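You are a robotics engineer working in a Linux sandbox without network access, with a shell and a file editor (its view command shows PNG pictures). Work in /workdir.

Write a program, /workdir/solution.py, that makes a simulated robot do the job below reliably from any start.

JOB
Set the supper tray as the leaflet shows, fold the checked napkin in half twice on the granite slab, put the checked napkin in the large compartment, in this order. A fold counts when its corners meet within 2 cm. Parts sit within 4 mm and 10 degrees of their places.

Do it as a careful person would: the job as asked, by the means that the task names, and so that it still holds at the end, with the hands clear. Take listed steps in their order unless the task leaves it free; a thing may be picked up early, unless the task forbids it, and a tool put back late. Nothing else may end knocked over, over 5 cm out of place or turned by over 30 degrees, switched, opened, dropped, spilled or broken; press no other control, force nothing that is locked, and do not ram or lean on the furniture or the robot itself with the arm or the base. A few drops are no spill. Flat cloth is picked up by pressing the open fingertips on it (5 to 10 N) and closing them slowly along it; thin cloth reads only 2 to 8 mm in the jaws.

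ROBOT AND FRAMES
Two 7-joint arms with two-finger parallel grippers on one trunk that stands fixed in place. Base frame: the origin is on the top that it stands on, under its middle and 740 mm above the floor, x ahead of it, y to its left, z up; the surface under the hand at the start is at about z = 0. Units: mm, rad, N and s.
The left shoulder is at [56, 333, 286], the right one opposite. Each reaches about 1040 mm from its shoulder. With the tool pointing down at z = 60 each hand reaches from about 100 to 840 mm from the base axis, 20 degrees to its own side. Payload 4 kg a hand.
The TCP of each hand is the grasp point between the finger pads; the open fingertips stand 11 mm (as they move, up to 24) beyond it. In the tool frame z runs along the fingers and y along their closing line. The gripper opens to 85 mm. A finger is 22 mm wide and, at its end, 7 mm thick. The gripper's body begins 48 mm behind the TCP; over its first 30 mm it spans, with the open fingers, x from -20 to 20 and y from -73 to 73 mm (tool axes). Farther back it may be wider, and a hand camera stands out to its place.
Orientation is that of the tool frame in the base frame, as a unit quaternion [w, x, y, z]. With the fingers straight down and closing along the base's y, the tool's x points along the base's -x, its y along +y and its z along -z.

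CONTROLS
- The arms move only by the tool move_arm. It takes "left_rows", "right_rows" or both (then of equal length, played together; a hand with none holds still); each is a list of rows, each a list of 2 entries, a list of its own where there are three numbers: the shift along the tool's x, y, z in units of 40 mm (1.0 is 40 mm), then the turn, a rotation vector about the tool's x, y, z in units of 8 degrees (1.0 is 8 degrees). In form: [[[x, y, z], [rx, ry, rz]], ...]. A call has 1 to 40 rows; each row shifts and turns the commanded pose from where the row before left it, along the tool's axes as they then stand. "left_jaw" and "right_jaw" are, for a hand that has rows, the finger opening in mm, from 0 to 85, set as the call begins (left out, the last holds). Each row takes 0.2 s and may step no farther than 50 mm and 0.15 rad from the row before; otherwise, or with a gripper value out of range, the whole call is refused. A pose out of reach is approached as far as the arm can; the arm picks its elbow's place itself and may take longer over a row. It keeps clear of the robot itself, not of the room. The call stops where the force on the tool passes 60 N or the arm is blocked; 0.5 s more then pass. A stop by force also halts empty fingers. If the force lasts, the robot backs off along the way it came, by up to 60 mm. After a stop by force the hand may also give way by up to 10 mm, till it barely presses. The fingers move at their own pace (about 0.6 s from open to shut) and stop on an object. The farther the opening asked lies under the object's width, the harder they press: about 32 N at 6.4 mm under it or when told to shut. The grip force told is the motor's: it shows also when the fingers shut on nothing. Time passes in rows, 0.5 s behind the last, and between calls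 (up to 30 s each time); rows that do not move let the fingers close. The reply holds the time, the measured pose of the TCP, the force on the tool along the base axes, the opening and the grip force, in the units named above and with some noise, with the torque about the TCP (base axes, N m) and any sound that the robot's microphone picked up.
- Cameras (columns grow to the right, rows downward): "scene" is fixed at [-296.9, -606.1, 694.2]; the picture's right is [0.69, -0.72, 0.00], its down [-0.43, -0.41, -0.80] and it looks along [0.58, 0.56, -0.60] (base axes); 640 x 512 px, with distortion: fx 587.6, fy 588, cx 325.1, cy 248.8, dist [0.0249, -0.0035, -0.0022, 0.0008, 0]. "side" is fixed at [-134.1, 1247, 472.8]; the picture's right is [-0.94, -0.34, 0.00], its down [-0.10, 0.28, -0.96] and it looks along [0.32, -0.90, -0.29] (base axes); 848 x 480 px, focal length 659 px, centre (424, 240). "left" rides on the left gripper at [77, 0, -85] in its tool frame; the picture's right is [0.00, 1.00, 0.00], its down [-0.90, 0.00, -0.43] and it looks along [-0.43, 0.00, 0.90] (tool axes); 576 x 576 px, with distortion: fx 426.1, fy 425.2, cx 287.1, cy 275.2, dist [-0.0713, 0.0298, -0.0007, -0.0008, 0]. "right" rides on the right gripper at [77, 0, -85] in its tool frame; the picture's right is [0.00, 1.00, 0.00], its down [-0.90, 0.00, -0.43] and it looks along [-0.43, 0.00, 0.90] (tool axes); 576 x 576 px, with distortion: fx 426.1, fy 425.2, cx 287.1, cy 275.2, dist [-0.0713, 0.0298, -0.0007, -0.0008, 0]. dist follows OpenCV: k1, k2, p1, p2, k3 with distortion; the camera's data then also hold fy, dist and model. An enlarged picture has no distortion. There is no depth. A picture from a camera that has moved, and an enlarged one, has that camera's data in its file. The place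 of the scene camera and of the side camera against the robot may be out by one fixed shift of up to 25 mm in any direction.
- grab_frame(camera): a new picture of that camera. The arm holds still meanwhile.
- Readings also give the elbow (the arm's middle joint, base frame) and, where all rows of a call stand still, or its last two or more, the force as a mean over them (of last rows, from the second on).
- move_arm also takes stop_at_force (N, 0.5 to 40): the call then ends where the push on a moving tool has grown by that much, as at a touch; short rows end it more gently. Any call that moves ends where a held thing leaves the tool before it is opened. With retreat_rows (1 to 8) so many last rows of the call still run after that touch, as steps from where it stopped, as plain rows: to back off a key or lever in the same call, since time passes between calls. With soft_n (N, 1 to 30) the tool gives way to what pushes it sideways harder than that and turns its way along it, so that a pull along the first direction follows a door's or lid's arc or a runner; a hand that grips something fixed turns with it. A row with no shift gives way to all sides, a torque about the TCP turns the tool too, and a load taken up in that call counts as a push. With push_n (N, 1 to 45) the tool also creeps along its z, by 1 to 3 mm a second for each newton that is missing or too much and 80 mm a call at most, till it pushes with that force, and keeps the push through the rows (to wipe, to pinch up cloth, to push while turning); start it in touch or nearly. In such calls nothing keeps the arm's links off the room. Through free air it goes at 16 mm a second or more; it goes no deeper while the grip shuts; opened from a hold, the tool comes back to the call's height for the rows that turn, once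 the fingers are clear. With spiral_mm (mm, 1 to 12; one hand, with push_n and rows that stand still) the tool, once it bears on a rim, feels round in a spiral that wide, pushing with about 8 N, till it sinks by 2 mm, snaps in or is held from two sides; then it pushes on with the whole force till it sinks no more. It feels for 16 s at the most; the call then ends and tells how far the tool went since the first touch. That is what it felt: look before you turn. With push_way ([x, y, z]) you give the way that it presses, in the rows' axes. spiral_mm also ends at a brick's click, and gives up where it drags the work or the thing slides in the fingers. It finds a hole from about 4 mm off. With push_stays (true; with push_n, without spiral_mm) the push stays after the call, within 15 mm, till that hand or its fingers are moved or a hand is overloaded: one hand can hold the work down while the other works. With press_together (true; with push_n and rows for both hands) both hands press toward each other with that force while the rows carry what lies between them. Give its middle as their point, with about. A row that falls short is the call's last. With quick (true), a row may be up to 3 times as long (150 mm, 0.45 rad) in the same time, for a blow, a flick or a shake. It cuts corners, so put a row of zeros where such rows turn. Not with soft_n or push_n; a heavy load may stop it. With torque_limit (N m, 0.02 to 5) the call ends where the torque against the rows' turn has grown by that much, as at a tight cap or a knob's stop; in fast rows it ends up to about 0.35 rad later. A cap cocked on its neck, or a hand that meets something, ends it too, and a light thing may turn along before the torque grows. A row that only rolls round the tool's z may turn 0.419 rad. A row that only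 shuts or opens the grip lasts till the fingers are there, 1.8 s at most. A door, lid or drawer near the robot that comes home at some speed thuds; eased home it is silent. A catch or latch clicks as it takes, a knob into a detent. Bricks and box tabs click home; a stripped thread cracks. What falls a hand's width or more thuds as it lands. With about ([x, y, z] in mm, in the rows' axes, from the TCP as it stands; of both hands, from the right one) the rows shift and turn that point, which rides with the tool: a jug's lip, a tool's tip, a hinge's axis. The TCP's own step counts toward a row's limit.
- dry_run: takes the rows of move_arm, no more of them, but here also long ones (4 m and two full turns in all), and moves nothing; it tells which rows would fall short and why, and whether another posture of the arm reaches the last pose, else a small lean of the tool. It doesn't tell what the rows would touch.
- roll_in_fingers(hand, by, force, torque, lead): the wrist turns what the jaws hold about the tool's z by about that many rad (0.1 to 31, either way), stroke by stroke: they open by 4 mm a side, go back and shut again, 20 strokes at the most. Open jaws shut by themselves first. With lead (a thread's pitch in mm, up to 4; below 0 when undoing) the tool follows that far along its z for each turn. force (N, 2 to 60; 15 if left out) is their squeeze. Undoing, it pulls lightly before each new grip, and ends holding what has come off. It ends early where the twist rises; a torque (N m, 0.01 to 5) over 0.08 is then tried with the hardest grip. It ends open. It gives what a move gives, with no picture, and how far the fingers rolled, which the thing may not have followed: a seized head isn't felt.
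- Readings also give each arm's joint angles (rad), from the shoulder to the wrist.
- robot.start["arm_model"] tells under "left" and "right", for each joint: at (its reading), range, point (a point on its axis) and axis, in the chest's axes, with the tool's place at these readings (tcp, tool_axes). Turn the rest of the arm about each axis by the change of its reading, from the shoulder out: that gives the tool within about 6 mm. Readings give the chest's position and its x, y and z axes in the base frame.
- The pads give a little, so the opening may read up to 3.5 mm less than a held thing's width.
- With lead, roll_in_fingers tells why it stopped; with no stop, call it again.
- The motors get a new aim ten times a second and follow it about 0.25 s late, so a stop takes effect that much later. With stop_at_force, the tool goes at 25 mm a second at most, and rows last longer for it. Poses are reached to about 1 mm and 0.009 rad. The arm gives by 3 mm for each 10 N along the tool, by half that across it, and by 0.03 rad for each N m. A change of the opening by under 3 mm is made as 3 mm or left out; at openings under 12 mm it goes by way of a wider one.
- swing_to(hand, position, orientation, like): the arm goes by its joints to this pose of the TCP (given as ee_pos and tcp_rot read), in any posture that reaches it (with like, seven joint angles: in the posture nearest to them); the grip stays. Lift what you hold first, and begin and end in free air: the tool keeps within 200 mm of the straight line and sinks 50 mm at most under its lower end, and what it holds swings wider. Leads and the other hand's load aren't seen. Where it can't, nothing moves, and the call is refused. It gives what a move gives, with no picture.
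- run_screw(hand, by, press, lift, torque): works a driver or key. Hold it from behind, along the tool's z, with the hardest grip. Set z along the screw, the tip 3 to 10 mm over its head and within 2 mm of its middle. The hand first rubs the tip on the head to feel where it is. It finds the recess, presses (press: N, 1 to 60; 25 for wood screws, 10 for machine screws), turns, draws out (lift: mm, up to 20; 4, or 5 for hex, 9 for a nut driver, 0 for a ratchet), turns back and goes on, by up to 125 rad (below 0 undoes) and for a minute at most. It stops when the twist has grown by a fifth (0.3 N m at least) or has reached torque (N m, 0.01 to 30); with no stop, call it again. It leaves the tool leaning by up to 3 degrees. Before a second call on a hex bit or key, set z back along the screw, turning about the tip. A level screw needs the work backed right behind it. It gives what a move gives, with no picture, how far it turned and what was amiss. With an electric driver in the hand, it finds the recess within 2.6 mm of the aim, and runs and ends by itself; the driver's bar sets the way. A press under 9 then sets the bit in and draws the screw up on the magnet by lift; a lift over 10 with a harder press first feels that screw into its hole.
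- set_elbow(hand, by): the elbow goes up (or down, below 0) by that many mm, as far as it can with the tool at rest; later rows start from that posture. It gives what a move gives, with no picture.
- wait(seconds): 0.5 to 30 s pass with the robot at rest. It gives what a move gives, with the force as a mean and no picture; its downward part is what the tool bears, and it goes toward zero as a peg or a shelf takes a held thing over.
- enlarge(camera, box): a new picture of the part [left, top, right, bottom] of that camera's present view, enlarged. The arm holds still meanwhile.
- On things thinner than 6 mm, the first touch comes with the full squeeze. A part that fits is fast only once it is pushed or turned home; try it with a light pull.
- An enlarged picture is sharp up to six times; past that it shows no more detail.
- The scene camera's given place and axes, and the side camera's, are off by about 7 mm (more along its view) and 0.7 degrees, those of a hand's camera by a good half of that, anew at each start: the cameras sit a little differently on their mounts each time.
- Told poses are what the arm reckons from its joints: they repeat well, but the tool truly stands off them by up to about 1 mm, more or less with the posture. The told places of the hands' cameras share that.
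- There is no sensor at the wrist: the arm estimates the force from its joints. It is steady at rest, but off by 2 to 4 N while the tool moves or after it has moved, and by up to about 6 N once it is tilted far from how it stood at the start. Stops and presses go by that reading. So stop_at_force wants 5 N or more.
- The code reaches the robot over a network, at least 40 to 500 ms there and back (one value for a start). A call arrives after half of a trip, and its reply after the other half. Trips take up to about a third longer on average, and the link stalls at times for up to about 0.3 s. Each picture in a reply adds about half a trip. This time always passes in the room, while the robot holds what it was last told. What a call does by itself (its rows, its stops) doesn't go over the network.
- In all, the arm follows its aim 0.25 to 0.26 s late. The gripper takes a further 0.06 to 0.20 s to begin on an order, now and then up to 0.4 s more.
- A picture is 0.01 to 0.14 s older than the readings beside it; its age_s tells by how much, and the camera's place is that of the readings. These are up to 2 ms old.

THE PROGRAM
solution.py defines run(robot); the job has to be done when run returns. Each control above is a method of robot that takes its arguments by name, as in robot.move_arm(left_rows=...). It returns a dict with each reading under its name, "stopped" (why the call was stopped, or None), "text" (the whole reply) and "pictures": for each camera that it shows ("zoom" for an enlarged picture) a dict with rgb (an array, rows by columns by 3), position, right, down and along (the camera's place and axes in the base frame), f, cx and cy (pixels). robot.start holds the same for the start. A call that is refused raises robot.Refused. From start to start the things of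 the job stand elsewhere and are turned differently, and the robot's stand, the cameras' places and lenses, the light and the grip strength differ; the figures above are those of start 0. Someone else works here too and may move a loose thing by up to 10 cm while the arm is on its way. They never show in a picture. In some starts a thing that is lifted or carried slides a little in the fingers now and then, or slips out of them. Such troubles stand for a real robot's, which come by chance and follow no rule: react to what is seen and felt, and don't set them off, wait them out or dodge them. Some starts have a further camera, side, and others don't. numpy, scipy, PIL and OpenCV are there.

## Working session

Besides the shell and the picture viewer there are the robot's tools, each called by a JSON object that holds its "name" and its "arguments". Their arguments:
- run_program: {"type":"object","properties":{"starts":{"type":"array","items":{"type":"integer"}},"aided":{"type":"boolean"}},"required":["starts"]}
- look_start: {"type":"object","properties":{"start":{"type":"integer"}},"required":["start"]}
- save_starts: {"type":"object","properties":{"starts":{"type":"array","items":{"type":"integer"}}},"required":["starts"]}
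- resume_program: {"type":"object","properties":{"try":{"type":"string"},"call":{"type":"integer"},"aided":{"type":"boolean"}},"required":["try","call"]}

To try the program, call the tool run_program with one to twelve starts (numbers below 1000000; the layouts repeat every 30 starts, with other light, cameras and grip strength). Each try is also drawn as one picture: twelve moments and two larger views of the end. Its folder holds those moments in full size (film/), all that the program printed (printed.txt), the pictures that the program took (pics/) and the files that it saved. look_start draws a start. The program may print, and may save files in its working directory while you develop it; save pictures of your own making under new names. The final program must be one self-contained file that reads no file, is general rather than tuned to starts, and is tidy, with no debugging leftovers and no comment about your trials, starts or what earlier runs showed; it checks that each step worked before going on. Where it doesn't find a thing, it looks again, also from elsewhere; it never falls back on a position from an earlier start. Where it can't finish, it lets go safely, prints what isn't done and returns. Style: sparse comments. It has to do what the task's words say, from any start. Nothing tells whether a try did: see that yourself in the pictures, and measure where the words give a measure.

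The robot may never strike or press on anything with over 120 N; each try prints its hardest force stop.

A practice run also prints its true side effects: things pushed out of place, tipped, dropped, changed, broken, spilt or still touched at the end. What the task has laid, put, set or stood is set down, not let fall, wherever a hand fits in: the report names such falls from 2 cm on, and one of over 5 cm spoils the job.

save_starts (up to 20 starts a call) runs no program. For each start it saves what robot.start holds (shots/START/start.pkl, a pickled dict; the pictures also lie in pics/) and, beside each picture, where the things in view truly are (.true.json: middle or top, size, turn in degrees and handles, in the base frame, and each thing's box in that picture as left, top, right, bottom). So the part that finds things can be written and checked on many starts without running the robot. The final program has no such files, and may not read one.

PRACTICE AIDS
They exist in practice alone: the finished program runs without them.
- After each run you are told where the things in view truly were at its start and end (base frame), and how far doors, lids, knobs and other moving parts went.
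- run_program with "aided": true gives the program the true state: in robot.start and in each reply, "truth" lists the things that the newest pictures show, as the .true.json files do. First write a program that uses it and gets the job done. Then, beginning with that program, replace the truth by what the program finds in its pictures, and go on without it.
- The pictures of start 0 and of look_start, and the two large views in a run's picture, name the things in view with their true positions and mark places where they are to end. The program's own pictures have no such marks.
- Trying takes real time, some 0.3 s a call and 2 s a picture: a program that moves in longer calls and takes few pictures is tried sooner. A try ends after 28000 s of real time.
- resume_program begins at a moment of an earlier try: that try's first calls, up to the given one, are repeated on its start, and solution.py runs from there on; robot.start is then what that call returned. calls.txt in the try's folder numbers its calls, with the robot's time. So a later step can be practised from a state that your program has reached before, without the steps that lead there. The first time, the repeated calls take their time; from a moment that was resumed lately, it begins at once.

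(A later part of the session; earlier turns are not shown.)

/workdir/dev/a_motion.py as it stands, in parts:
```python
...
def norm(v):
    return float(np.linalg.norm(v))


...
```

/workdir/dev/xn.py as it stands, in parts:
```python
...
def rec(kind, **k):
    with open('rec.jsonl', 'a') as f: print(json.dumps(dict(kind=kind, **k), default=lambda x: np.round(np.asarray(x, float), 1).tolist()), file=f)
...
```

```bash
cd /workdir; cat dev/a_motion.py
```

```text
from functools import lru_cache
from itertools import product

import cv2
import numpy as np
from scipy import ndimage
from scipy.optimize import least_squares
from scipy.spatial.transform import Rotation

UP = np.array([0.0, 0.0, 1.0])
TOOL_DOWN = np.diag([-1.0, 1.0, -1.0])
STILL = [[0.0, 0.0, 0.0], [0.0, 0.0, 0.0]]
TIP = 24.0  # closed fingertips beyond the TCP
CAMERA = np.array([77.0, 0.0, -85.0])
CAMERA_AXES = Rotation.from_matrix(np.array([[0, 1, 0], [-0.903, 0, -0.43], [-0.43, 0, 0.903]]).T).as_matrix()

# The tray in its own frame: x runs toward the rings, y toward the largest of them.
TRAY = (165.0, 140.0, 18.0)
TRAY_FLOOR, RING_TOP = 6.0, 16.2
RINGS = {"cup": (105.0, 88.0, 36.4), "dish": (105.0, 5.0, 27.0),
         "salt": (86.0, -58.0, 22.5), "pepper": (128.0, -105.0, 22.5)}
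SLAB_TOP = 8.0


class Trouble(Exception):
    """A step that did not work out."""


def unit(v):
    v = np.asarray(v, float)
    return v / max(np.linalg.norm(v), 1e-9)


def norm(v):
    return float(np.linalg.norm(v))


def at(xy, z):
    return np.array([xy[0], xy[1], z], float)


def heading(v):
    return float(np.degrees(np.arctan2(v[1], v[0])))


def way(degrees):
    return np.array([np.cos(np.radians(degrees)), np.sin(np.radians(degrees)), 0.0])


def wrap(degrees):
    return (degrees + 180.0) % 360.0 - 180.0


def turn(axis, degrees):
    return Rotation.from_rotvec(unit(axis) * np.radians(degrees)).as_matrix()


def tool(yaw, pitch=0.0):
    """Fingers down with the camera facing `yaw`; pitch swings the fingertips that way."""
    return turn(UP, yaw) @ turn([0, -1, 0], pitch) @ TOOL_DOWN


def reach_of_tips(gap):
    return float(np.interp(gap, [0, 20, 40, 60, 85], [23.7, 23.9, 21.9, 18.5, 10.6]))


def disc(radius):
    return cv2.getStructuringElement(cv2.MORPH_ELLIPSE, (2 * radius + 1,) * 2)


def hand_boxes(gap):
    """Fingers, linkage, palm, camera and wrist as boxes in the tool frame."""
    tip, half = reach_of_tips(gap), gap / 2
    finger = [((-11, 11), (half, half + 7.5), (tip - 17, tip)),
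              ((-12, 12), (half, half + 19), (tip - 42, tip - 17)),
              ((-19, 19), (half * 0.6, 46 + half * 0.64), (-80, tip - 42))]
    mirrored = [(x, (-y[1], -y[0]), z) for x, y, z in finger]
    return finger + mirrored + [((-32, 32), (-42, 42), (-150, -58)), ((45, 112), (-28, 28), (-135, -68)),
                                ((-46, 46), (-46, 46), (-350, -150)), ((40, 90), (-46, 46), (-190, -140))]


@lru_cache(maxsize=None)
def hand_points(gap):
    points = []
    for box in hand_boxes(gap):
        step = 8 if box[2][1] > -20 else 14 if box[2][1] > -50 else 28
        lines = [np.linspace(a, b, int(np.ceil((b - a) / step)) + 1) for a, b in box]
        points += [p for p in product(*lines) if any(v in ends for v, ends in zip(p, box))]
    return np.array(points)


def subdivide(pose, poses, step, twist=0.13):
    """The poses with enough others between them to keep each step short."""
    p0, r0 = pose
    out = []
    for p1, r1 in poses:
        rot = Rotation.from_matrix(r0.T @ r1).as_rotvec()
        n = int(max(1, np.ceil(norm(p1 - p0) / step), np.ceil(norm(rot) / twist)))
        between = Rotation.from_rotvec(np.arange(1, n + 1)[:, None] / n * rot).as_matrix()
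        out += [(p0 + (p1 - p0) * (i + 1) / n, r0 @ between[i]) for i in range(n)]
        p0, r0 = p1, r1
    return out


class Room:
    """What the hands have to keep clear of."""

    def __init__(self):
        self.posts = {}
        self.leaflets = []
        self.tray = None

    def distance(self, points, spare=()):
        x, y, z = points[..., 0], points[..., 1], points[..., 2]
        found = [np.maximum(np.hypot(x, y) - 75, z - 150)]
        for name, (place, radius, top) in self.posts.items():
            if name not in spare:
                found.append(np.maximum(np.hypot(x - place[0], y - place[1]) - radius, z - top))
        for foot, yaw, half in self.leaflets:
            back, aside = (points - foot) @ way(yaw), np.abs((points - foot) @ way(yaw + 90))
            found += [np.maximum.reduce([0.44 * z - 0.9 * back, aside - half, z - 268]) - 6, 185 - back]
        if self.tray is not None and "tray" not in spare:
            local = np.abs((points - at(self.tray, 0)) @ turn(UP, self.tray[2]))
            found.append(np.maximum.reduce([local[..., 0] - TRAY[0], local[..., 1] - TRAY[1], z - TRAY[2]]))
        if "table" not in spare:
            found.append(z - 11)
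        return np.minimum.reduce(found)

    def clearance(self, poses, gap, spare=(), load=None):
        shape = hand_points(int(np.ceil(gap / 5) * 5))
        shape = shape if load is None else np.vstack([shape, load])
        return min(float(self.distance(shape @ r.T + p, spare).min()) for p, r in poses)


class Chain:
    """Kinematics of one arm, for many postures at once."""

    def __init__(self, start, side):
        model = start["arm_model"][side]
        origin, chest = np.array(start["chest position"]), np.array(start["chest axes"])
        self.rest = np.array(model["at"])
        self.limits = np.array(model["range"])
        self.points = np.array(model["point"]) @ chest + origin
        self.axes = np.array([unit(a) for a in model["axis"]]) @ chest
        self.tcp = np.array(model["tcp"]) @ chest + origin
        self.frame = Rotation.from_matrix((np.array(model["tool_axes"]) @ chest).T).as_matrix()
        self.skews = [np.cross(np.eye(3), a) for a in self.axes]
        self.base = self.points[0]

    def forward(self, q):
        r, t = np.tile(np.eye(3), (len(q), 1, 1)), np.zeros((len(q), 3))
        points, axes = np.zeros((2, len(q), 7, 3))
        for i, k in enumerate(self.skews):
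            points[:, i], axes[:, i] = r @ self.points[i] + t, r @ self.axes[i]
            d = (q[:, i] - self.rest[i])[:, None, None]
            r = r @ (np.eye(3) + np.sin(d) * k + (1 - np.cos(d)) * (k @ k))
            t = points[:, i] - r @ self.points[i]
        return r @ self.tcp + t, r @ self.frame, points, axes

    def approach(self, q, pose, rounds):
        """Least joint motion toward a pose, as the arm's own controller goes."""
        for i in range(rounds + 1):
            p, r, points, axes = self.forward(q)
            error = np.hstack([(pose[0] - p) / 300,
                               Rotation.from_matrix(pose[1] @ r.transpose(0, 2, 1)).as_rotvec()])
            if i == rounds:
                return q, np.linalg.norm(error, axis=1) * 300, points
            jac = np.concatenate([np.cross(axes, p[:, None] - points) / 300, axes], axis=2)
            gram = jac.transpose(0, 2, 1) @ jac + 1e-4 * np.eye(6)
            dq = (jac @ np.linalg.solve(gram, error[..., None]))[..., 0]
            q = q + dq / np.maximum(1, np.abs(dq).max(axis=1, keepdims=True) / 0.4)

    def strain(self, q, miss, points):
        """0 for an easy posture; 1 and more is not to be used."""
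        room = np.minimum(q - self.limits[:, 0], self.limits[:, 1] - q)
        room[:, 3] = np.minimum(room[:, 3], (q[:, 3] - 0.25) / 2)
        tight = np.array([0.35, 0.25, 0.35, 0.03, 0.35, 0.08, 0.35])
        easy = np.array([0.9, 0.8, 0.9, 0.14, 0.9, 0.3, 0.8])
        joints = np.clip((easy - room) / (easy - tight), 0, None).max(axis=1)
        elbow = np.clip((520 - points[:, 3, 2]) / 260, 0, None)
        return np.maximum.reduce([joints, elbow, np.clip(miss / 2 - 0.5, 0, None)])

    def postures(self, pose):
        wrist = pose[0] - 310 * pose[1][:, 2] - self.base
        lean = heading(np.cross(self.axes[1], UP))
        q1 = self.rest[0] + np.radians(wrap(heading(wrist) - lean)) * np.sign(self.axes[0, 2])
        seeds = np.array([[q1 + 0.5 * s * k, 0.6, s, 1.6, 0.0, q6, q7] for s, k in
                          ((0, 0), (0.7, 1), (0.7, -1), (-0.7, 1), (-0.7, -1))
                          for q6 in (0.9, -0.4) for q7 in (-1.5, 1.5)])
        q, miss, points = self.approach(seeds, pose, 22)
        q = np.radians(wrap(np.degrees(q)))
        return q[(self.strain(q, miss, points) < 1) & (q[:, 1] > -0.6)]

    def follow(self, q, poses, spare=0):
        """The worst strain on the way through the poses but the first few, from each posture in q."""
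        worst = np.zeros(len(q))
        for i, pose in enumerate(poses):
            before = q
            q, miss, points = self.approach(q, pose, 2)
            if i < min(spare, len(poses) - 1):
                continue
            jump = np.clip(np.abs(q - before).max(axis=1) / 0.35 - 1, 0, None)
            worst = np.maximum.reduce([worst, self.strain(q, miss, points), jump])
            if worst.min() >= 1:
                break
        return worst

    def plan(self, poses, near):
        """The posture from which the poses are followed best, and its strain."""
        q = self.postures(poses[0])
        if not len(q):
            return None, np.inf
        strain = self.follow(q, subdivide(poses[0], poses, 40))
        rank = strain + 0.02 * np.linalg.norm(q - near, axis=1) + 0.08 * np.abs(q[:, 2]) + 9 * (strain >= 1)
        best = int(np.argmin(rank))
        return q[best], float(strain[best])


class Hand:
    """One arm with its gripper and camera."""

    def __init__(self, robot, readings, room, side):
        self.robot, self.readings, self.room, self.side = robot, readings, room, side
        self.chain = Chain(robot.start, side)
        self.mount = np.zeros(6)

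    def read(self, name):
        return np.array(self.readings[f"{self.side}_{name}"], float)

    @property
    def pose(self):
        w, x, y, z = self.read("tcp_rot")
        return self.read("ee_pos"), Rotation.from_quat([x, y, z, w]).as_matrix()

    @property
    def joints(self):
        return self.read("joint angles")

    @property
    def gap(self):
        return float(self.read("finger_gap"))

    def call(self, control, **arguments):
        reply = getattr(self.robot, control)(**arguments)
        self.readings.update(reply)
        return reply

    def rows(self, rows, jaw=None, **options):
        if jaw is not None:
            options[f"{self.side}_jaw"] = float(np.clip(jaw, 0, 85))
        return self.call("move_arm", **{f"{self.side}_rows": rows}, **options)

    def stay(self, count=1, **options):
        return self.rows([STILL] * count, **options)

    def move(self, poses, step=40.0, settle=0, **options):
        """Through the poses in straight lines; returns why it was stopped, or None."""
        p0, r0 = self.pose
        rows = []
        for p, r in subdivide((p0, r0), poses, step):
            spin = np.degrees(Rotation.from_matrix(r0.T @ r).as_rotvec())
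            rows.append([(r0.T @ (p - p0) / 40).tolist(), (spin / 8).tolist()])
            p0, r0 = p, r
        rows += [STILL] * settle
        for i in range(0, len(rows), 40):
            reply = self.rows(rows[i:i + 40], **options)
            if reply["stopped"]:
                return reply["stopped"]
            if "out of reach" in reply["text"] and norm(self.pose[0] - p0) > 4:
                return "out of reach"
        return None

    def swing(self, pose, q):
        x, y, z, w = Rotation.from_matrix(pose[1]).as_quat()
        return self.call("swing_to", hand=self.side, position=pose[0].tolist(),
                         orientation=[w, x, y, z], like=q.tolist())

    def polar(self, pose):
        """A pose as seen from the arm's base: bearing, radius, height, yaw and lean."""
        p, r = pose
        bearing = heading(p - self.chain.base)
        r = turn(UP, -bearing) @ r
        lean = unit(np.cross(r[:, 2], UP)) * np.degrees(np.arccos(np.clip(-r[2, 2], -1, 1)))
        yaw = heading((turn(lean, -norm(lean)) @ r)[:, 0])
        return np.array([bearing, norm((p - self.chain.base)[:2]), p[2], yaw, lean[0], lean[1]])

    def cartesian(self, polar):
        bearing, radius, z, yaw, *lean = polar
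        return (at(self.chain.base + radius * way(bearing), z),
                turn(UP, bearing) @ turn([*lean, 0], norm(lean)) @ tool(yaw + 180))

    def arc(self, a, b):
        count = int(np.abs((b - a) / [8, 80, 80, 20, 12, 12]).max()) + 1
        return [self.cartesian(a + (b - a) * i / count) for i in range(count + 1)]

    def travel(self, poses, jaw=None):
        """Takes the empty hand to the first pose, in a posture that can follow the others."""
        gap = max(self.gap, jaw or 0)
        here, there = self.polar(self.pose), self.polar(poses[0])
        limit = np.clip(self.chain.plan(poses, self.joints)[1] + 0.15, 0.6, 0.97)

        def raised(polar, z, inward=False):
            radius = np.clip(polar[1], 340, 480) if inward else polar[1]
            return np.array([polar[0], radius, max(z, polar[2]), polar[3], *(polar[4:] * (not inward))])

        def free(path):
            ends = min(self.room.clearance([pose], gap) for pose in (path[0], path[-1]))
            return self.room.clearance(subdivide(path[0], path, 30), gap) > min(15, ends - 2)

        out = [self.pose] + self.arc(raised(here, min(here[2] + 70, 190)), raised(here, 350, True))
        back = self.arc(raised(there, 350, True), raised(there, min(there[2] + 70, 190))) + poses[:1]
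        paths = [[self.pose] + self.arc(raised(here, z), raised(there, z)) + poses[:1] for z in (100, 150, 230, 330)]
        paths.append(out + self.arc(raised(here, 350, True), raised(there, 350, True)) + back)
        for path in paths:
            steps = subdivide(path[0], path + poses[1:], 40)
            if free(path) and self.chain.follow(self.joints[None], steps, 3)[0] < limit:
                break
        else:
            q, strain = self.chain.plan(back + poses[1:], self.joints)
            if strain >= 1:
                back = [(at(poses[0][0], max(poses[0][0][2], 200)), poses[0][1]), poses[0]]
                q, strain = self.chain.plan(back + poses[1:], self.joints)
            if q is None or not free(back) or not free(out):
                raise Trouble("no free way for the arm")
            self.move(out)
            try:
                self.swing(back[0], q)
            except self.robot.Refused as error:
                raise Trouble("the arm can't swing there") from error
            path = back
        stop = self.move(path, step=45, jaw=jaw)
        if stop:
            raise Trouble(f"the arm was stopped on its way: {stop}")

    def easiest(self, options, gap, spare=(), margin=4.0):
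        """Of (cost, poses, ...) options the best one that is free and in reach, or None."""
        best, least = None, np.inf
        for option in sorted(options, key=lambda o: o[0]):
            if option[0] >= least:
                break
            if self.room.clearance(option[1], gap, spare) > margin:
                strain = self.chain.plan(option[1], self.joints)[1]
                if strain < 0.95 and option[0] + max(strain - 0.3, 0) < least:
                    best, least = option, option[0] + max(strain - 0.3, 0)
        return best

    def picture(self):
        return View(self.call("grab_frame", camera=self.side)["pictures"][self.side], self.mount, self.gap)

    def look_at(self, target, distance, yaws=range(0, 360, 30), leans=(0, 12, 25, 40), raise_by=12.0):
        """A picture with the target above the fingers, from as nearly overhead as can be."""
        aside = np.cross(UP, unit(at(target - self.chain.base, 0)))
        options = []
        for yaw, lean, sign in product(yaws, leans, (-1, 1)):
            if lean or sign > 0:
                tilt = turn(aside, sign * lean)
                r = tilt @ tool(yaw, raise_by - 25.5)
                p = target + distance * tilt[:, 2] - r @ CAMERA
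                spin = abs(self.polar((p, r))[3] - self.polar(self.pose)[3])
                options.append((lean / 60 + spin / 900, [(p, r)]))
        best = self.easiest(options, 85, margin=22)
        if best is None:
            raise Trouble("no place to look from")
        self.travel(best[1], jaw=85)
        return self.picture()
```

```bash
cd /workdir; cat dev/xn.py; cat dev/x16.py
```

```text
import os, time, pickle
from itertools import combinations
np.set_printoptions(precision=1, suppress=True, linewidth=200)
LOG = open('log.txt', 'a')
def log(*a): print(*a, file=LOG, flush=True)
def start_no(): return int(os.getcwd().split('start')[-1].split('_')[0])
_call = Hand.call
TRUTH = {}
def _logged(self, control, **k):
    t = time.time()
    r = _call(self, control, **k); h = self.side
    for x in r.get('truth', []): TRUTH[x['name']] = x
    if h+'_ee_pos' in r:
        known = ('_ee_pos','_tcp_rot','_ft_force','_torque','_finger_gap','_grasp_force','_joint angles','_elbow','chest','time','joints allow','mean force','stops so far')
        extra = [l[:200] for l in r['text'].split('\n') if not any(x in l.split(':')[0] for x in known)]
        log('%.1f' % r['time'], control, h, {a: (len(v) if 'rows' in a and not isinstance(v, int) else v) for a, v in k.items() if a not in ('hand','position','orientation','like')}, '->', r[h+'_ee_pos'], 'F', r[h+'_ft_force'], 'T', r[h+'_torque'], 'gap', r[h+'_finger_gap'], r[h+'_grasp_force'], 'q', np.round(r[h+'_joint angles'], 2).tolist(), extra or '', 'real %.1f' % (time.time()-t))
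    return r
Hand.call = _logged
def zoom_at(H, cam, P, size):
    c = H.robot.start['pictures'][cam]
    d = np.array(P, float) - c['position']; z = d @ c['along']
    u, v = c['cx'] + c['f']*(d @ c['right'])/z, c['cy'] + c['f']*(d @ c['down'])/z
    h, w = c['rgb'].shape[:2]; a = min(w/2, size/2*c['f']/z); b = a*h/w
    u = np.clip(u, a, w-a); v = np.clip(v, b, h-b)
    return H.call('enlarge', camera=cam, box=[int(x) for x in (u-a, v-b, u+a, v+b)])['pictures']['zoom']
def own(): return np.array(TRUTH['checked napkin']['own_corners'])
def setup(robot, sides=('right',)):
    for x in robot.start['truth']: TRUTH[x['name']] = x
    slab = np.array(TRUTH['granite slab']['top']); tray = slab + [-14, 370, 0]
    room = Room(); room.tray = np.array([tray[0], tray[1], -1.0]); room.leaflets = [(at(tray + [193, 46, 0], 0), -1.0, 235), (at(tray + [193, 820, 0], 0), -1.0, 235)]
    for n, r, h in (('soup cup', 42, 68), ('soup cup cover', 42, 34), ('salt pot', 17, 54), ('pepper pot', 17, 54), ('relish dish', 26, 32)):
        if n in TRUTH: room.posts[n] = (TRUTH[n]['centre'][:2], r, h)
    rd = dict(robot.start); hands = {s: Hand(robot, rd, room, s) for s in ('left', 'right')}
    L = hands['left']; L.travel([L.cartesian([118, 420, 350, 0, 0, 0])])
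    H = hands['right']; b = heading(H.chain.base - tray)
    views = [H.look_at(at(tray, 12), 440, [b + o + d for d in (0, -20, 20, -40, 40)], raise_by=6) for o in (-80, 0, 80)]
    room.tray, H.mount, q = fit_tray(views, room.tray, H.mount, True)
    log('calibrated', room.tray, H.mount.round(2).tolist(), q)
    pickle.dump(H.mount, open('mount.pkl', 'wb'))
    return hands, slab
def look_cloth(H, near, dist, tag, z=9.5):
    V = H.look_at(at(near, z), dist, [89, 179, 269, 359]); O = see_napkin(V, at(near, z))
    log('PIC', tag, 'size', O.size, 'whole', O.whole)
    return O
class Fr:
    def __init__(s, K1, u, v, order): s.K1, s.u, s.v, s.order = at(K1, 0), u, v, list(order)
    def P(s, a, b): return s.K1 + a*s.u + b*s.v
    def n(s, f): return np.sin(np.radians(f))*s.u + np.cos(np.radians(f))*s.v
    def hd(s, f): return heading(s.n(f))
    def note(s, tag):
        t = TRUTH['checked napkin']; c = own()[s.order]
        L = np.array([[round((k - s.K1) @ s.u), round((k - s.K1) @ s.v), k[2]] for k in c]).astype(int)
        log('LOC', tag, L.tolist(), 'top', int(t['top_z']), t['lies_open'], (L[0]-L[2])[:2].tolist(), (L[1]-L[3])[:2].tolist(), 'sp', int(max(norm(a-b) for a, b in combinations(c, 2)))); return c
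def track5(pts, flip, z0):
    out = []
    for p, h, hd, t, *r in pts:
        R = turn(np.cross(UP, way(hd)), t) @ turn(way(hd), r[0] if r else 0) @ tool(hd + flip)
        out.append((at(p, z0 + h) - TIP*R[:, 2], R))
    return out
def rollpath(F, g, end, D, phi1, h, k, last, tilt, t0=0, tend=30, roll=0, rise=45, hend=12, hd0=0):
    D0 = norm(at(end - g, 0)); f0 = np.degrees(np.arctan2((end-g) @ F.u, (end-g) @ F.v))
    pts = [(g, 0, F.hd(hd0), t0, roll), (g + 0.3*rise*F.n(0), 0.6*rise, F.hd(hd0*0.7 + k*phi1*0.3), t0 + (tilt-t0)*0.6, roll*0.6), (g + 0.9*rise*F.n(phi1/2), rise, F.hd(hd0*0.3 + k*phi1*0.7), tilt, roll*0.3), (g + D*F.n(phi1), 30 + (h-20), F.hd(k*phi1), tilt)]
    for s in np.linspace(0, 1, 7)[1:]:
        f = phi1 + (f0-phi1)*s
        pts.append((g + (D + (D0-D)*s)*F.n(f), h if s < 0.9 else hend, F.hd(k*phi1*(1-s) + last*s), min(tilt, tend + 45*(1-s))))
    return pts
def pinch(H, pose, jaw, force=7, lift=0.0):
    p, R = pose; p = p + (TIP - reach_of_tips(jaw))*R[:, 2] + lift*UP
    H.move([(p + 2*UP, R)], step=20, jaw=jaw)
    H.stay(3, push_n=force)
    H.stay(2, push_n=force, jaw=0)
    log('pinched', H.gap)
def release(H, v, kind, z0, opening=22):
    H.stay(1, jaw=opening)
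    p, R = H.pose
    if kind == 0:
        H.move([(p + 8*UP - 12*R[:, 2], R), (p - 25*R[:, 2] + 70*UP, R)], step=25)
    else:
        low = (hand_points(int(opening))[:40*3] @ R.T + p)[:, 2].min()
        low = (hand_points(int(opening)) @ R.T + p)[:, 2].min()
        p = p + (z0 + 1.5 - low)*UP
        H.move([(p, R), (p + kind*v, R), (p + (kind + 10)*v + 70*UP, R)], step=12)
import json
def rec(kind, **k):
    with open('rec.jsonl', 'a') as f: print(json.dumps(dict(kind=kind, **k), default=lambda x: np.round(np.asarray(x, float), 1).tolist()), file=f)
def loc(F): return np.array([[(k - F.K1) @ F.u, (k - F.K1) @ F.v, k[2]] for k in own()[F.order]])
def roll2(F, g, end, D, P):
    phi, h, k, last, tilt, rise, hd0 = (P[x] for x in 'phi h k last tilt rise hd0'.split()); t0 = P.get('t0', 0)
    D0 = norm(at(end - g, 0)); f0 = np.degrees(np.arctan2((end-g) @ F.u, (end-g) @ F.v)); y1 = k*phi - hd0
    pts = [(g, 0, F.hd(hd0), t0), (g + 0.3*rise*F.n(hd0), 0.6*rise, F.hd(hd0*0.7 + y1*0.3), t0 + (tilt-t0)*0.6), (g + 0.9*rise*F.n((phi + hd0)/2), rise, F.hd(hd0*0.3 + y1*0.7), tilt), (g + D*F.n(phi), 10 + h, F.hd(y1), tilt, P['roll']*0.5)]
    for s in np.linspace(0, 1, 7)[1:]:
        f = phi + (f0-phi)*s; b = np.sin(np.pi*s)
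        pts.append((g + (D + (D0-D)*s + P['bulge']*b)*F.n(f), h if s < 0.9 else 12, F.hd(k*phi*(1-s) + last*s - hd0 + P['ymid']*b), min(tilt, 30 + 45*(1-s)), P['roll']*(b if s > 0.5 else 0.5 + b/2)))
    return pts
def pinch2(H, F, inner, hd, flip, jaw, dh, force, still, ztop):
    """inner: where the inner finger's face stands."""
    n = way(hd); tl = lambda g: -np.degrees(np.arcsin(min(dh/max(g, 14), 0.14)))
    p, R = track5([(inner - jaw/2*n, -dh/2, hd, tl(jaw))], flip, ztop)[0]
    p = p + (TIP - reach_of_tips(jaw))*R[:, 2]
    H.move([(p + 2*UP, R)], step=20, jaw=jaw, settle=1)
    H.stay(3, push_n=force)
    gs = [jaw] + [g for g in np.arange(jaw - 8, 13, -8)] + [0]
    for g0, g1 in zip(gs, gs[1:]):
        R = H.pose[1]
        shift = R.T @ (n*(g0 - g1)/2*still*(1 if g1 else 0.5)) - [0, 0, reach_of_tips(g1) - reach_of_tips(g0)]
        spin = R.T @ np.cross(UP, n)*(tl(g1) - tl(g0))
        H.rows([[(shift/40).tolist(), (spin/8).tolist()], STILL], jaw=g1, push_n=force)
    log('pinched', H.gap)
def feasible(H, W, gap=0):
    if os.environ.get("DBG"): log("feas", H.room.clearance(W, gap, ("table",)), H.chain.follow(H.joints[None], subdivide(H.pose, W, 40)), H.joints.round(2).tolist())
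    return H.room.clearance(W, gap, ('table',)) > 8 and H.chain.follow(H.joints[None], subdivide(H.pose, W, 40))[0] < 0.97
# a, jaw, over, hd0, still
G1 = [(74, 36, 0, 0, 0), (74, 38, -1, 0, 0), (84, 36, 0, 0, 0), (74, 38, 0, 0, 1), (60, 38, -1, 12, 0), (74, 38, -1, 10, 0),
      (45, 40, -1, 22, 0), (30, 42, -1, 35, 0), (84, 38, 0, 0, 1), (74, 40, -2, 0, 0), (60, 38, 0, 12, 1), (74, 38, -1, -8, 0)]
BASE = dict(phi=24, short=.96, rise=45, h=20, k=2, last=-15, tilt=38, bulge=0, ymid=0, roll=0, step=25)
def draw(rng, wide=1.0):
    U = rng.uniform
    P = dict(phi=U(17, 31), short=U(.84, 1.04), rise=U(28, 55), h=U(8, 36), k=U(1.0, 2.4), last=U(-24, -2), tilt=U(15, 45), bulge=U(-18, 10), ymid=U(-28, 10), roll=U(-20, 20), step=U(15, 45))
    return {x: BASE[x] + (P[x] - BASE[x])*wide for x in P}
def option(slab): return [1, 2, 0, 3] if slab[1] < -700 else [3, 0, 2, 1] if slab[1] < -400 else [0, 1, 3, 2]
def run(robot):
    hands, slab = setup(robot); H = hands['right']; s = start_no(); i = (s//30) % 12; rng = np.random.default_rng(s)
    a, jaw, over, hd0, still = G1[i]; log('variant', G1[i])
    O = look_cloth(H, slab, 520, 'flat'); order = option(slab)
    K = own()[order]; u = unit(at(K[1]-K[0], 0)); v = at(K[2]-K[0], 0); v = unit(v - (v @ u)*u)
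    F = Fr(K[0], u, v, order); n = F.n(hd0)
    e = at(O.edge(F.P(a, 0), v), 0); inner = e + (jaw + over)*n; m = (inner - F.K1) @ v + 2; aa = (inner - F.K1) @ u
    g = inner - jaw/2*n*(1 - 0.85*still)
    def plan(P, fl, target):
        P['hd0'] = hd0; phi = np.radians(P['phi'])
        D = 2*((161.5 - m)*np.cos(phi) - aa*np.sin(phi))*P['short']
        return track5(roll2(F, g, target + aa*u + (10 - m)*v, D, P), fl, 9.5)
    pre = lambda W: [(W[0][0] + 50*UP, W[0][1])] + W
    b = H.easiest([(0.02*(45 - t), pre(plan(dict(BASE, tilt=t), f, at(K[2], 0) - (12*u + 20*v)*(1 - still))), f) for t in (45, 38, 30, 22) for f in (90, -90)], jaw, spare=('table',))
    fl = b[2]; H.travel(b[1], jaw=jaw)
    if still: pinch2(H, F, inner, F.hd(hd0), fl, jaw, 0, 7, 1, 9.5)
    else: pinch(H, b[1][1], jaw)
    H.picture(); home = H.pose; rec('grip', G=G1[i], gap=H.gap, K=loc(F), top=TRUTH['checked napkin']['top_z'])
    if H.gap < 1.2: log('LOC missed'); return
    best = None
    for trial in range(14):
        for tries in range(60):
            P = draw(rng, 0.15 if trial == 0 and tries < 5 else 1) if trial < 10 or best is None else {x: best[1][x] + 0.12*(y - BASE[x]) for x, y in draw(rng).items()}
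            W = plan(P, fl, at(own()[order[2]], 0))
            if feasible(H, W): break
        else: log('LOC unreachable'); return
        before = loc(F)
        if H.move(W[1:4], step=P['step']): log('LOC slipped'); return
        mid = loc(F); H.move(W[4:], step=P['step']); L = loc(F); err = norm(L[1] - L[3])
        rec('trial', G=G1[i], n=trial, tries=tries, P={x: round(float(y), 2) for x, y in P.items()}, before=before, mid=mid, held=L)
        if best is None or err < best[0]: best = (err, P)
        if trial >= 9 and err < 22: break
        if trial == 13: return
        H.move(W[-2:0:-1] + [(home[0] + 3*UP, home[1])], step=30)
    release(H, v, 0, 9.5)
    O = look_cloth(H, slab + 70*v, 470, 'one', 10.5); K1, K2, K3, K4 = F.note('one'); rec('one', G=G1[i], K=loc(F))
    if norm(K1 - K3) > 30: return
    PV = [(48, -4, 2.0, 7, 1), (53, -4, 2.0, 7, 1), (48, -4, 1.2, 7, 1), (48, -4, 2.8, 7, 1), (42, 2, 1.0, 12, 1), (42, 2, 1.0, 12, 0), (48, -4, 2.0, 12, 1)]
    for trial in range(4):
        jaw, over, dh, force, st = pv = PV[rng.integers(len(PV))]
        K1, K2, K3, K4 = own()[order]; v2 = unit(at(K4-K3, 0)); u2 = unit(-v - (-v @ v2)*v2); G = Fr(K3, u2, v2, order); a = 45
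        e = at(O.edge(G.P(a, 0), v2), 0); inner = e + (jaw + over)*v2; m = jaw + over; off = (e - G.K1) @ v2
        g = inner - jaw/2*v2*(1 - 0.85*st); goal = at((K2 + K4)/2, 0)
        def plan2(t, f):
            D = 2*((161.5 - m - 2)*np.cos(np.radians(20)) - a*np.sin(np.radians(20)))*0.85
            return track5(roll2(G, g, goal + a*u2 + (10 - m - off)*v2, D, dict(BASE, phi=20, h=25, last=-8, tilt=t, hd0=0)), f, 10.5)
        b = H.easiest([(0.02*(45 - t), pre(plan2(t, f)), f) for t in (45, 38, 30, 22) for f in (90, -90)], jaw, spare=('table',))
        if b is None: log('LOC unreachable'); return
        W = b[1]; H.travel(W, jaw=jaw); before = loc(G)
        pinch2(H, G, inner, G.hd(0), b[2], jaw, dh, force, st, 10.5); H.picture(); gap = H.gap; home = H.pose; shut = loc(G)
        H.move([(home[0] + 45*UP + 15*v2, home[1])], step=20); up = loc(G); both = min(up[0, 2], up[2, 2]) > 16
        rec('pinch', V=pv, gap=gap, off=off, before=before, shut=shut, up=up, both=bool(both))
        if both and trial >= 2:
            H.move(W[3:], step=25); held = loc(G); release(H, v2, 0, 10.5)
            look_cloth(H, goal + 80*u2 - 80*v2, 400, 'two', 12); G.note('two'); rec('two', V=pv, held=held, K=loc(G)); return
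        H.move([(home[0] + 4*UP, home[1])], step=20); H.stay(1, jaw=jaw + 10); H.move([(home[0] + 60*UP, home[1])])
        O = look_cloth(H, slab + 70*v, 470, 'again', 10.5)
```

```bash
cd /workdir; cat > tmp/an19.py <<'E'
import json,glob,numpy as np
np.set_printoptions(precision=0,suppress=True,linewidth=200)
for d in sorted(glob.glob('runs/019_*')):
    R=[json.loads(l) for l in open(d+'/rec.jsonl')]
    g=R[0]; print(d[-4:],g['G'],'gap',g['gap'],'top',g['top'],np.round(g['K']).astype(int).tolist())
    for r in R[1:4]:
        if r['kind']=='trial':
            f=lambda A: np.round(np.array(A)[:,:2]).astype(int).tolist()
            print('   ',r['n'],r['tries'],'bef',f(r['before']),'held',f(r['held']))
    print('   errs',[int(np.linalg.norm(np.array(r['held'][1])-r['held'][3])) for r in R if r['kind']=='trial'])
E
python3 tmp/an19.py; cat dev/b_view.py dev/c_cloth.py
```

```text
3963 [74, 36, 0, 0, 0] gap 2.3 top 23.0 [[24, -11, 9], [317, -11, 9], [-14, 305, 9], [309, 313, 9]]
    0 0 bef [[24, -11], [317, -11], [-14, 305], [309, 313]] held [[0, 234], [296, 334], [-15, 306], [308, 313]]
    1 0 bef [[12, -4], [286, 108], [-15, 306], [308, 306]] held [[1, 233], [267, 172], [-15, 306], [308, 306]]
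    2 0 bef [[15, -4], [250, 183], [-15, 306], [308, 302]] held [[7, 222], [232, 223], [-15, 305], [308, 302]]
   errs [24, 140, 108, 116, 119, 120, 122, 118, 122, 123, 122, 125, 127, 129]
3993 [74, 38, -1, 0, 0] gap 2.1 top 23.0 [[18, -12, 9], [317, -12, 9], [-15, 305, 9], [308, 312, 9]]
    0 0 bef [[18, -12], [317, -12], [-15, 305], [308, 312]] held [[-2, 232], [293, 339], [-16, 305], [308, 312]]
    1 0 bef [[50, 58], [288, 106], [-16, 305], [307, 304]] held [[1, 231], [288, 222], [-17, 304], [306, 304]]
    2 0 bef [[60, 60], [289, 92], [-17, 302], [306, 300]] held [[50, 227], [282, 199], [-17, 306], [305, 300]]
   errs [31, 83, 103, 105, 113, 112, 110, 114, 110, 104, 105, 107, 108, 113]
4023 [84, 36, 0, 0, 0] gap 2.0 top 23.0 [[17, -14, 9], [318, -10, 9], [-14, 304, 9], [308, 314, 9]]
    0 0 bef [[17, -14], [318, -10], [-14, 304], [308, 314]] held [[13, 218], [296, 331], [-15, 304], [308, 313]]
    1 0 bef [[52, 60], [267, 166], [-14, 304], [308, 296]] held [[18, 215], [258, 191], [-15, 305], [308, 296]]
    2 0 bef [[62, 60], [262, 168], [-14, 304], [310, 295]] held [[33, 218], [264, 183], [-14, 305], [310, 296]]
   errs [21, 115, 121, 121, 120, 123, 129, 126, 127, 127, 125, 128, 125, 124]
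4053 [74, 38, 0, 0, 1] gap 4.3 top 26.0 [[16, 9, 11], [315, -3, 9], [-7, 322, 9], [315, 321, 9]]
    0 0 bef [[16, 9], [315, -3], [-7, 322], [315, 321]] held [[6, 252], [304, 342], [-9, 322], [314, 321]]
    1 0 bef [[62, 79], [253, 194], [-8, 320], [314, 306]] held [[48, 243], [267, 205], [-9, 320], [314, 306]]
    2 0 bef [[52, 79], [258, 188], [-8, 319], [314, 304]] held [[52, 238], [264, 197], [-8, 319], [314, 304]]
   errs [23, 111, 118, 118, 119, 120, 119, 118, 117, 112, 114, 121, 116, 120]
4083 [60, 38, -1, 12, 0] gap 1.9 top 24.0 [[15, -6, 9], [316, -12, 9], [-23, 296, 9], [301, 311, 9]]
    0 0 bef [[15, -6], [316, -12], [-23, 296], [301, 311]] held [[30, 202], [280, 344], [-23, 297], [300, 311]]
    1 0 bef [[24, 53], [302, 94], [-23, 298], [299, 299]] held [[26, 207], [286, 248], [-24, 298], [299, 300]]
    2 0 bef [[22, 51], [204, 192], [-18, 298], [304, 292]] held [[25, 209], [209, 208], [-19, 298], [304, 292]]
   errs [37, 54, 126, 138, 140, 172, 173, 171, 139, 160, 159, 144, 139, 141]
4113 [74, 38, -1, 10, 0] gap 2.1 top 28.0 [[28, -4, 9], [317, -12, 9], [-15, 305, 9], [307, 311, 9]]
    0 0 bef [[28, -4], [317, -12], [-15, 305], [307, 311]] held [[10, 226], [300, 332], [-17, 302], [306, 310]]
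    1 0 bef [[22, 66], [257, 170], [-18, 300], [305, 298]] held [[24, 216], [254, 202], [-18, 302], [305, 300]]
    2 0 bef [[18, 61], [244, 178], [-18, 302], [306, 296]] held [[14, 217], [244, 196], [-18, 302], [305, 296]]
   errs [22, 109, 118, 115, 124, 130, 129, 125, 126, 125, 124, 123, 116, 113]
4143 [45, 40, -1, 22, 0] gap 4.0 top 29.0 [[15, 2, 9], [313, -14, 9], [-18, 306, 9], [305, 310, 9]]
    0 6 bef [[15, 2], [313, -14], [-18, 306], [305, 310]] held [[37, 231], [292, 342], [-20, 306], [304, 309]]
    1 0 bef [[11, 24], [314, 13], [-20, 304], [302, 305]] held [[23, 232], [298, 278], [-22, 304], [301, 305]]
    2 0 bef [[11, 32], [304, 73], [-22, 304], [300, 298]] held [[16, 233], [277, 209], [-24, 311], [299, 298]]
   errs [34, 27, 91, 75, 95, 83, 87, 126, 117, 120, 127, 129, 132, 127]
4173 [30, 42, -1, 35, 0] gap 2.5 top 23.0 [[14, 14, 9], [309, -17, 9], [-17, 308, 9], [305, 308, 9]]
    0 5 bef [[14, 14], [309, -17], [-17, 308], [305, 308]] held [[43, 256], [303, 321], [-19, 309], [304, 308]]
    1 1 bef [[14, 13], [308, 50], [-20, 310], [304, 300]] held [[38, 258], [287, 240], [-20, 312], [303, 301]]
    2 2 bef [[14, 15], [182, 158], [-47, 251], [273, 219]] held [[7, 194], [188, 165], [-49, 252], [273, 218]]
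   errs [12, 63, 99, 94, 99, 98, 94, 95, 95, 92, 94, 94, 95, 95]
4203 [84, 38, 0, 0, 1] gap 1.9 top 22.0 [[16, 1, 9], [316, -3, 9], [-8, 321, 9], [315, 321, 9]]
    0 0 bef [[16, 1], [316, -3], [-8, 321], [315, 321]] held [[19, 237], [304, 342], [-9, 321], [314, 321]]
    1 0 bef [[52, 62], [288, 110], [-9, 321], [315, 314]] held [[35, 229], [297, 234], [-9, 322], [315, 315]]
    2 0 bef [[55, 72], [289, 117], [-9, 321], [315, 314]] held [[47, 233], [269, 172], [-9, 321], [315, 314]]
   errs [23, 82, 150, 105, 107, 111, 113, 111, 114, 114, 111, 115, 116, 116]
4233 [74, 40, -2, 0, 0] gap 2.0 top 24.0 [[20, -11, 9], [317, -11, 9], [-16, 304, 9], [307, 313, 9]]
    0 0 bef [[20, -11], [317, -11], [-16, 304], [307, 313]] held [[-7, 238], [293, 336], [-17, 302], [307, 313]]
    1 0 bef [[8, -1], [283, 97], [-16, 304], [307, 305]] held [[-8, 239], [269, 172], [-16, 304], [307, 305]]
    2 0 bef [[24, 50], [254, 145], [-19, 292], [304, 281]] held [[-7, 231], [260, 180], [-19, 292], [304, 282]]
   errs [27, 139, 111, 112, 164, 167, 144, 123, 123, 122, 129, 116, 109, 96]
4263 [60, 38, 0, 12, 1] gap 2.0 top 26.0 [[18, 9, 9], [316, -5, 9], [-14, 312, 9], [308, 319, 9]]
    0 0 bef [[18, 9], [316, -5], [-14, 312], [308, 319]] held [[36, 221], [294, 351], [-16, 313], [307, 320]]
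    1 0 bef [[45, 14], [317, 77], [-17, 313], [307, 311]] held [[40, 225], [302, 262], [-18, 314], [305, 312]]
    2 0 bef [[47, 45], [310, 104], [-18, 312], [305, 310]] held [[34, 233], [296, 244], [-19, 314], [305, 310]]
   errs [34, 49, 67, 113, 121, 117, 122, 121, 117, 145]
4293 [74, 38, -1, -8, 0] gap 2.1 top 24.0 [[18, -14, 9], [314, -11, 9], [-17, 302, 9], [306, 312, 9]]
    0 0 bef [[18, -14], [314, -11], [-17, 302], [306, 312]] held [[-12, 244], [289, 335], [-17, 302], [306, 312]]
    1 0 bef [[13, 21], [284, 125], [-17, 302], [306, 306]] held [[-15, 247], [270, 169], [-18, 304], [305, 306]]
    2 1 bef [[20, 13], [261, 172], [-18, 302], [305, 304]] held [[-7, 246], [263, 192], [-18, 302], [305, 304]]
   errs [28, 143, 121, 114, 119, 122, 103, 113, 115, 116, 99, 117, 111, 107]


class View:
    """A picture with the place and the lens of its camera."""

    def __init__(self, picture, mount=None, gap=None):
        self.rgb = np.ascontiguousarray(picture["rgb"], np.uint8)
        axes = np.array([picture["right"], picture["down"], picture["along"]], float)
        self.told = np.array(picture["position"], float), Rotation.from_matrix(axes.T).as_matrix()
        self.focal = np.array([picture["f"], picture.get("fy", picture["f"])], float)
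        self.centre = np.array([picture["cx"], picture["cy"]], float) - 0.5
        self.dist = np.array(picture.get("dist", np.zeros(5)), float)
        self.seat(np.zeros(6) if mount is None else mount)
        self.free = np.ones(self.rgb.shape[:2], np.uint8)
        if gap is not None:
            for box in hand_boxes(gap)[:7]:
                corners = (np.array(list(product(*box))) - CAMERA) @ CAMERA_AXES
                pixels = self.project(corners @ self.axes.T + self.position)
                cv2.fillConvexPoly(self.free, cv2.convexHull(pixels.astype(np.int32)), 0)
            self.free = cv2.erode(self.free, np.ones((25, 25), np.uint8))

    def seat(self, mount):
        """Corrects the told place by a shift and a turn (degrees) in the camera's axes."""
        self.position = self.told[0] + self.told[1] @ mount[:3]
        self.axes = self.told[1] @ Rotation.from_rotvec(np.radians(mount[3:])).as_matrix()

    def project(self, points):
        local = (np.asarray(points, float) - self.position) @ self.axes
        xy = local[..., :2] / np.maximum(local[..., 2:], 1.0)
        x, y = xy[..., 0], xy[..., 1]
        r2 = np.minimum(x * x + y * y, 1.6)
        k1, k2, p1, p2, k3 = self.dist
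        radial = 1 + r2 * (k1 + r2 * (k2 + r2 * k3))
        bent = np.stack([x * radial + 2 * p1 * x * y + p2 * (r2 + 2 * x * x),
                         y * radial + 2 * p2 * x * y + p1 * (r2 + 2 * y * y)], axis=-1)
        return np.clip(bent * self.focal + self.centre, -9999, 9999)

    def rays(self, pixels):
        flat = ((np.asarray(pixels, float) - self.centre) / self.focal).reshape(-1, 1, 2)
        xy = cv2.undistortPoints(flat, np.eye(3), self.dist).reshape(np.shape(pixels))
        return np.concatenate([xy, np.ones_like(xy[..., :1])], axis=-1) @ self.axes.T

    def locate(self, pixels, z):
        """Where the pixels' rays meet the level z."""
        rays = self.rays(pixels)
        return self.position + rays * ((z - self.position[2]) / np.minimum(rays[..., 2:], -1e-3))

    def sample(self, points, image=None):
        image = self.rgb if image is None else image
        pixels = self.project(points).astype(np.float32)
        return cv2.remap(image, pixels[..., 0], pixels[..., 1], cv2.INTER_LINEAR)

    def colours(self, blur=0.6):
        return cv2.GaussianBlur(self.rgb.astype(np.float32), (0, 0), blur) + 1


def grid(centre, yaw, half, step=1.0):
    """Points on the level of `centre`; rows run along `yaw`, columns across it."""
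    a, b = (np.arange(-h, h + step / 2, step) for h in np.broadcast_to(half, 2))
    return centre + a[:, None, None] * way(yaw) + b[None, :, None] * way(yaw + 90)


def find_edges(view, image, points, normals, reach):
    """Where `image` falls most steeply along each normal: pixels, their normals, steepness."""
    pixels = view.project(points)
    tangents = view.project(points + np.cross(UP, normals)) - pixels
    across = tangents[:, ::-1] * [1, -1] / np.maximum(np.linalg.norm(tangents, axis=1), 1e-6)[:, None]
    across *= np.sign(np.sum((view.project(points + normals) - pixels) * across, axis=1))[:, None]
    steps = np.arange(-reach - 2, reach + 2.1, 0.5)
    line = (pixels[:, None] + steps[:, None] * across[:, None]).astype(np.float32)
    seen, profile = (cv2.remap(i, line[..., 0], line[..., 1], cv2.INTER_LINEAR) for i in (view.free, image))
    fall = -2 * ndimage.gaussian_filter1d(profile, 1.5, order=1, axis=1, mode="nearest")
    best = np.argmax((fall * (1 - 0.4 * (steps / (reach + 1)) ** 2))[:, 3:-3], axis=1) + 3
    a, b, c = (fall[np.arange(len(best)), best + k] for k in (-1, 0, 1))
    offset = steps[best] + 0.5 * np.clip(0.5 * (a - c) / np.minimum(a - 2 * b + c, -1e-6), -1, 1)
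    return pixels + offset[:, None] * across, across, b * seen.all(axis=1)


def tray_edges():
    """Top edges of the rim and the rings, their outward normals and which side is light."""
    edges = []
    for sign, t in product((1, -1), np.linspace(-0.95, 0.95, 30)):
        edges.append([sign * TRAY[0], t * TRAY[1], TRAY[2], sign, 0, 0, -1])
        edges.append([t * TRAY[0], sign * TRAY[1], TRAY[2], 0, sign, 0, -1])
    for (x, y, radius), angle in product(RINGS.values(), range(0, 360, 10)):
        edges.append([*(at((x, y), RING_TOP) + radius * way(angle)), *way(angle), 1])
        edges.append([*(at((x, y), RING_TOP) + (radius - 4.3) * way(angle)), *-way(angle), 1])
    edges = np.array(edges)
    return edges[:, :3], edges[:, 3:6], edges[:, 6:]


def fit_tray(views, place, mount, calibrate, reaches=(14, 8, 5, 3, 2)):
    """The tray's (x, y, yaw), the camera's seat on its mount, and the share of edges met."""
    points, normals, light = tray_edges()
    images = []
    for view in views:
        rgb = view.colours()
        images.append((rgb[..., 1] - 0.8 * rgb[..., 2]) * 2 / np.percentile(rgb[view.free > 0, 1], 70))

    def placed(x):
        for view in views:
            view.seat(x[3:] if calibrate else mount)
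        return points @ turn(UP, x[2]).T + at(x, 0)

    def misses(x):
        world = placed(x)
        parts = [np.sum((view.project(world[use]) - pixels) * across, axis=1)
                 for view, (use, pixels, across) in zip(views, found)]
        return np.concatenate(parts + ([x[3:] / [1.5, 1.5, 1.5, 0.15, 0.15, 0.15]] if calibrate else []))

    x = np.concatenate([place, mount]) if calibrate else np.array(place, float)
    for reach in reaches:
        world, outward, found, expected = placed(x), normals @ turn(UP, x[2]).T, [], 0
        for view, image in zip(views, images):
            pixels, across, steep = find_edges(view, image, world, outward * light, reach)
            bare = (np.sum((world - view.position) * outward, axis=1) > 0) & (steep != 0)
            use = bare & (steep > 0.035)
            expected += bare.sum()
            found.append((use, pixels[use], across[use]))
        if sum(f[0].sum() for f in found) < 40:
            return np.array(place, float), mount, 0.0
        x = least_squares(misses, x, loss="soft_l1" if reach > 5 else "cauchy", f_scale=reach / 4, max_nfev=15).x
    return x[:3], x[3:] if calibrate else mount, float(np.sum(np.abs(misses(x)) < 1.3) / expected)


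class Outline:
    """The napkin's outline: four sides, each a curve round a rectangle."""

    def __init__(self, centre, yaw, sides):
        self.sides = sides
        self.corners = []
        for k in range(4):
            (a, b), (c, d) = sides[k][[-8, -1]], sides[(k + 1) % 4][[7, 0]]
            ahead, back = unit(unit(b - a) + way(yaw + 90 * k + 90)), unit(unit(d - c) + way(yaw + 90 * k))
            self.corners.append(b + ahead * np.linalg.solve(np.array([ahead[:2], -back[:2]]).T, (d - b)[:2])[0])
        self.corners = np.array(self.corners)
        self.centre, self.yaw = centre, yaw
        self.points = np.concatenate([np.vstack([s, c]) for s, c in zip(sides, self.corners)])
        self.size = np.array([np.median(sides[k] @ way(yaw + 90 * k)) - np.median(sides[k + 2] @ way(yaw + 90 * k))
                              for k in (0, 1)])

    def edge(self, near, inward):
        """The point of the outline that lies in line with `near` along `inward`."""
        side = self.sides[int(np.round(wrap(heading(-inward) - self.yaw) / 90)) % 4]
        aside = np.abs((side - near) @ np.cross(UP, inward))
        return near + inward * np.mean((side[aside < aside.min() + 9] - near) @ inward)


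def see_napkin(view, near, half=270):
    """The outline of the checked cloth near a point, or None."""
    points = grid(near, 0, half)
    rgb, free = view.sample(points, view.colours(0.9)), view.sample(points, view.free) > 0
    red, green, blue = np.moveaxis(rgb + 1, -1, 0)
    checks = ((red - 2 * green + blue) / (red + green + blue) > 0.22) & (red > 1.9 * green) & (red > 40) & free
    checks = cv2.morphologyEx(checks.astype(np.uint8), cv2.MORPH_OPEN, disc(2))
    count, labels = cv2.connectedComponents(cv2.dilate(checks, disc(15)))
    if count < 2:
        return None
    cloth = checks * (labels == 1 + np.argmax(np.bincount(labels[checks > 0])[1:]))
    if cloth.sum() < 1500:
        return None
    middle, size, yaw = cv2.minAreaRect(points[cloth > 0][:, :2].astype(np.float32))
    centre, size = at(middle, near[2]), np.array(size) / 2

    # A colour table learnt inside and outside the red checks tells cloth from ground.
    hull = cv2.fillConvexPoly(np.zeros_like(checks), cv2.convexHull(cv2.findNonZero(cloth)), 1)
    away = cv2.distanceTransform(1 - hull, cv2.DIST_L2, 3)
    shade = np.log(rgb + 1)
    cells = np.stack([(shade[..., 0] - shade[..., 1]) * 30 + 8, (shade[..., 1] - shade[..., 2]) * 30 + 12,
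                      shade[..., 1] * 9 - 15], axis=-1)
    cells = np.ravel_multi_index(tuple(np.moveaxis(cells.astype(int), -1, 0)), (64, 40, 40), mode="clip")
    inside, outside = (ndimage.gaussian_filter(np.bincount(cells[m], minlength=102400).reshape(64, 40, 40)
                                               / max(m.sum(), 1), 1.0).ravel()
                       for m in ((hull > 0) & free, (away > 14) & (away < 45) & free))
    vote = ((inside - outside) / (inside + outside + 2e-6))[cells].astype(np.float32) * free

    sides, seen = [], []
    for k in range(4):
        out, depth, length = yaw + 90 * k, size[k % 2], size[1 - k % 2]
        band = grid(centre + (depth - 10) * way(out), out, (36, max(length - 12, 12)))
        cell = (band - points[0, 0]).astype(np.float32)
        votes = cv2.remap(vote, cell[..., 1], cell[..., 0], cv2.INTER_LINEAR)
        gain = ndimage.gaussian_filter1d(np.cumsum(votes, axis=0), 7, axis=1, mode="nearest")
        best = ndimage.gaussian_filter1d(np.argmax(gain, axis=0) + 0.5, 4, mode="nearest")
        sides.append((band[0] + best[:, None] * way(out))[::3])
        seen.append(view.sample((sides[-1] + 4 * way(out))[None], view.free).mean())
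    outline = Outline(centre, yaw, sides)
    outline.whole = min(seen) > 0.9
    return outline
```

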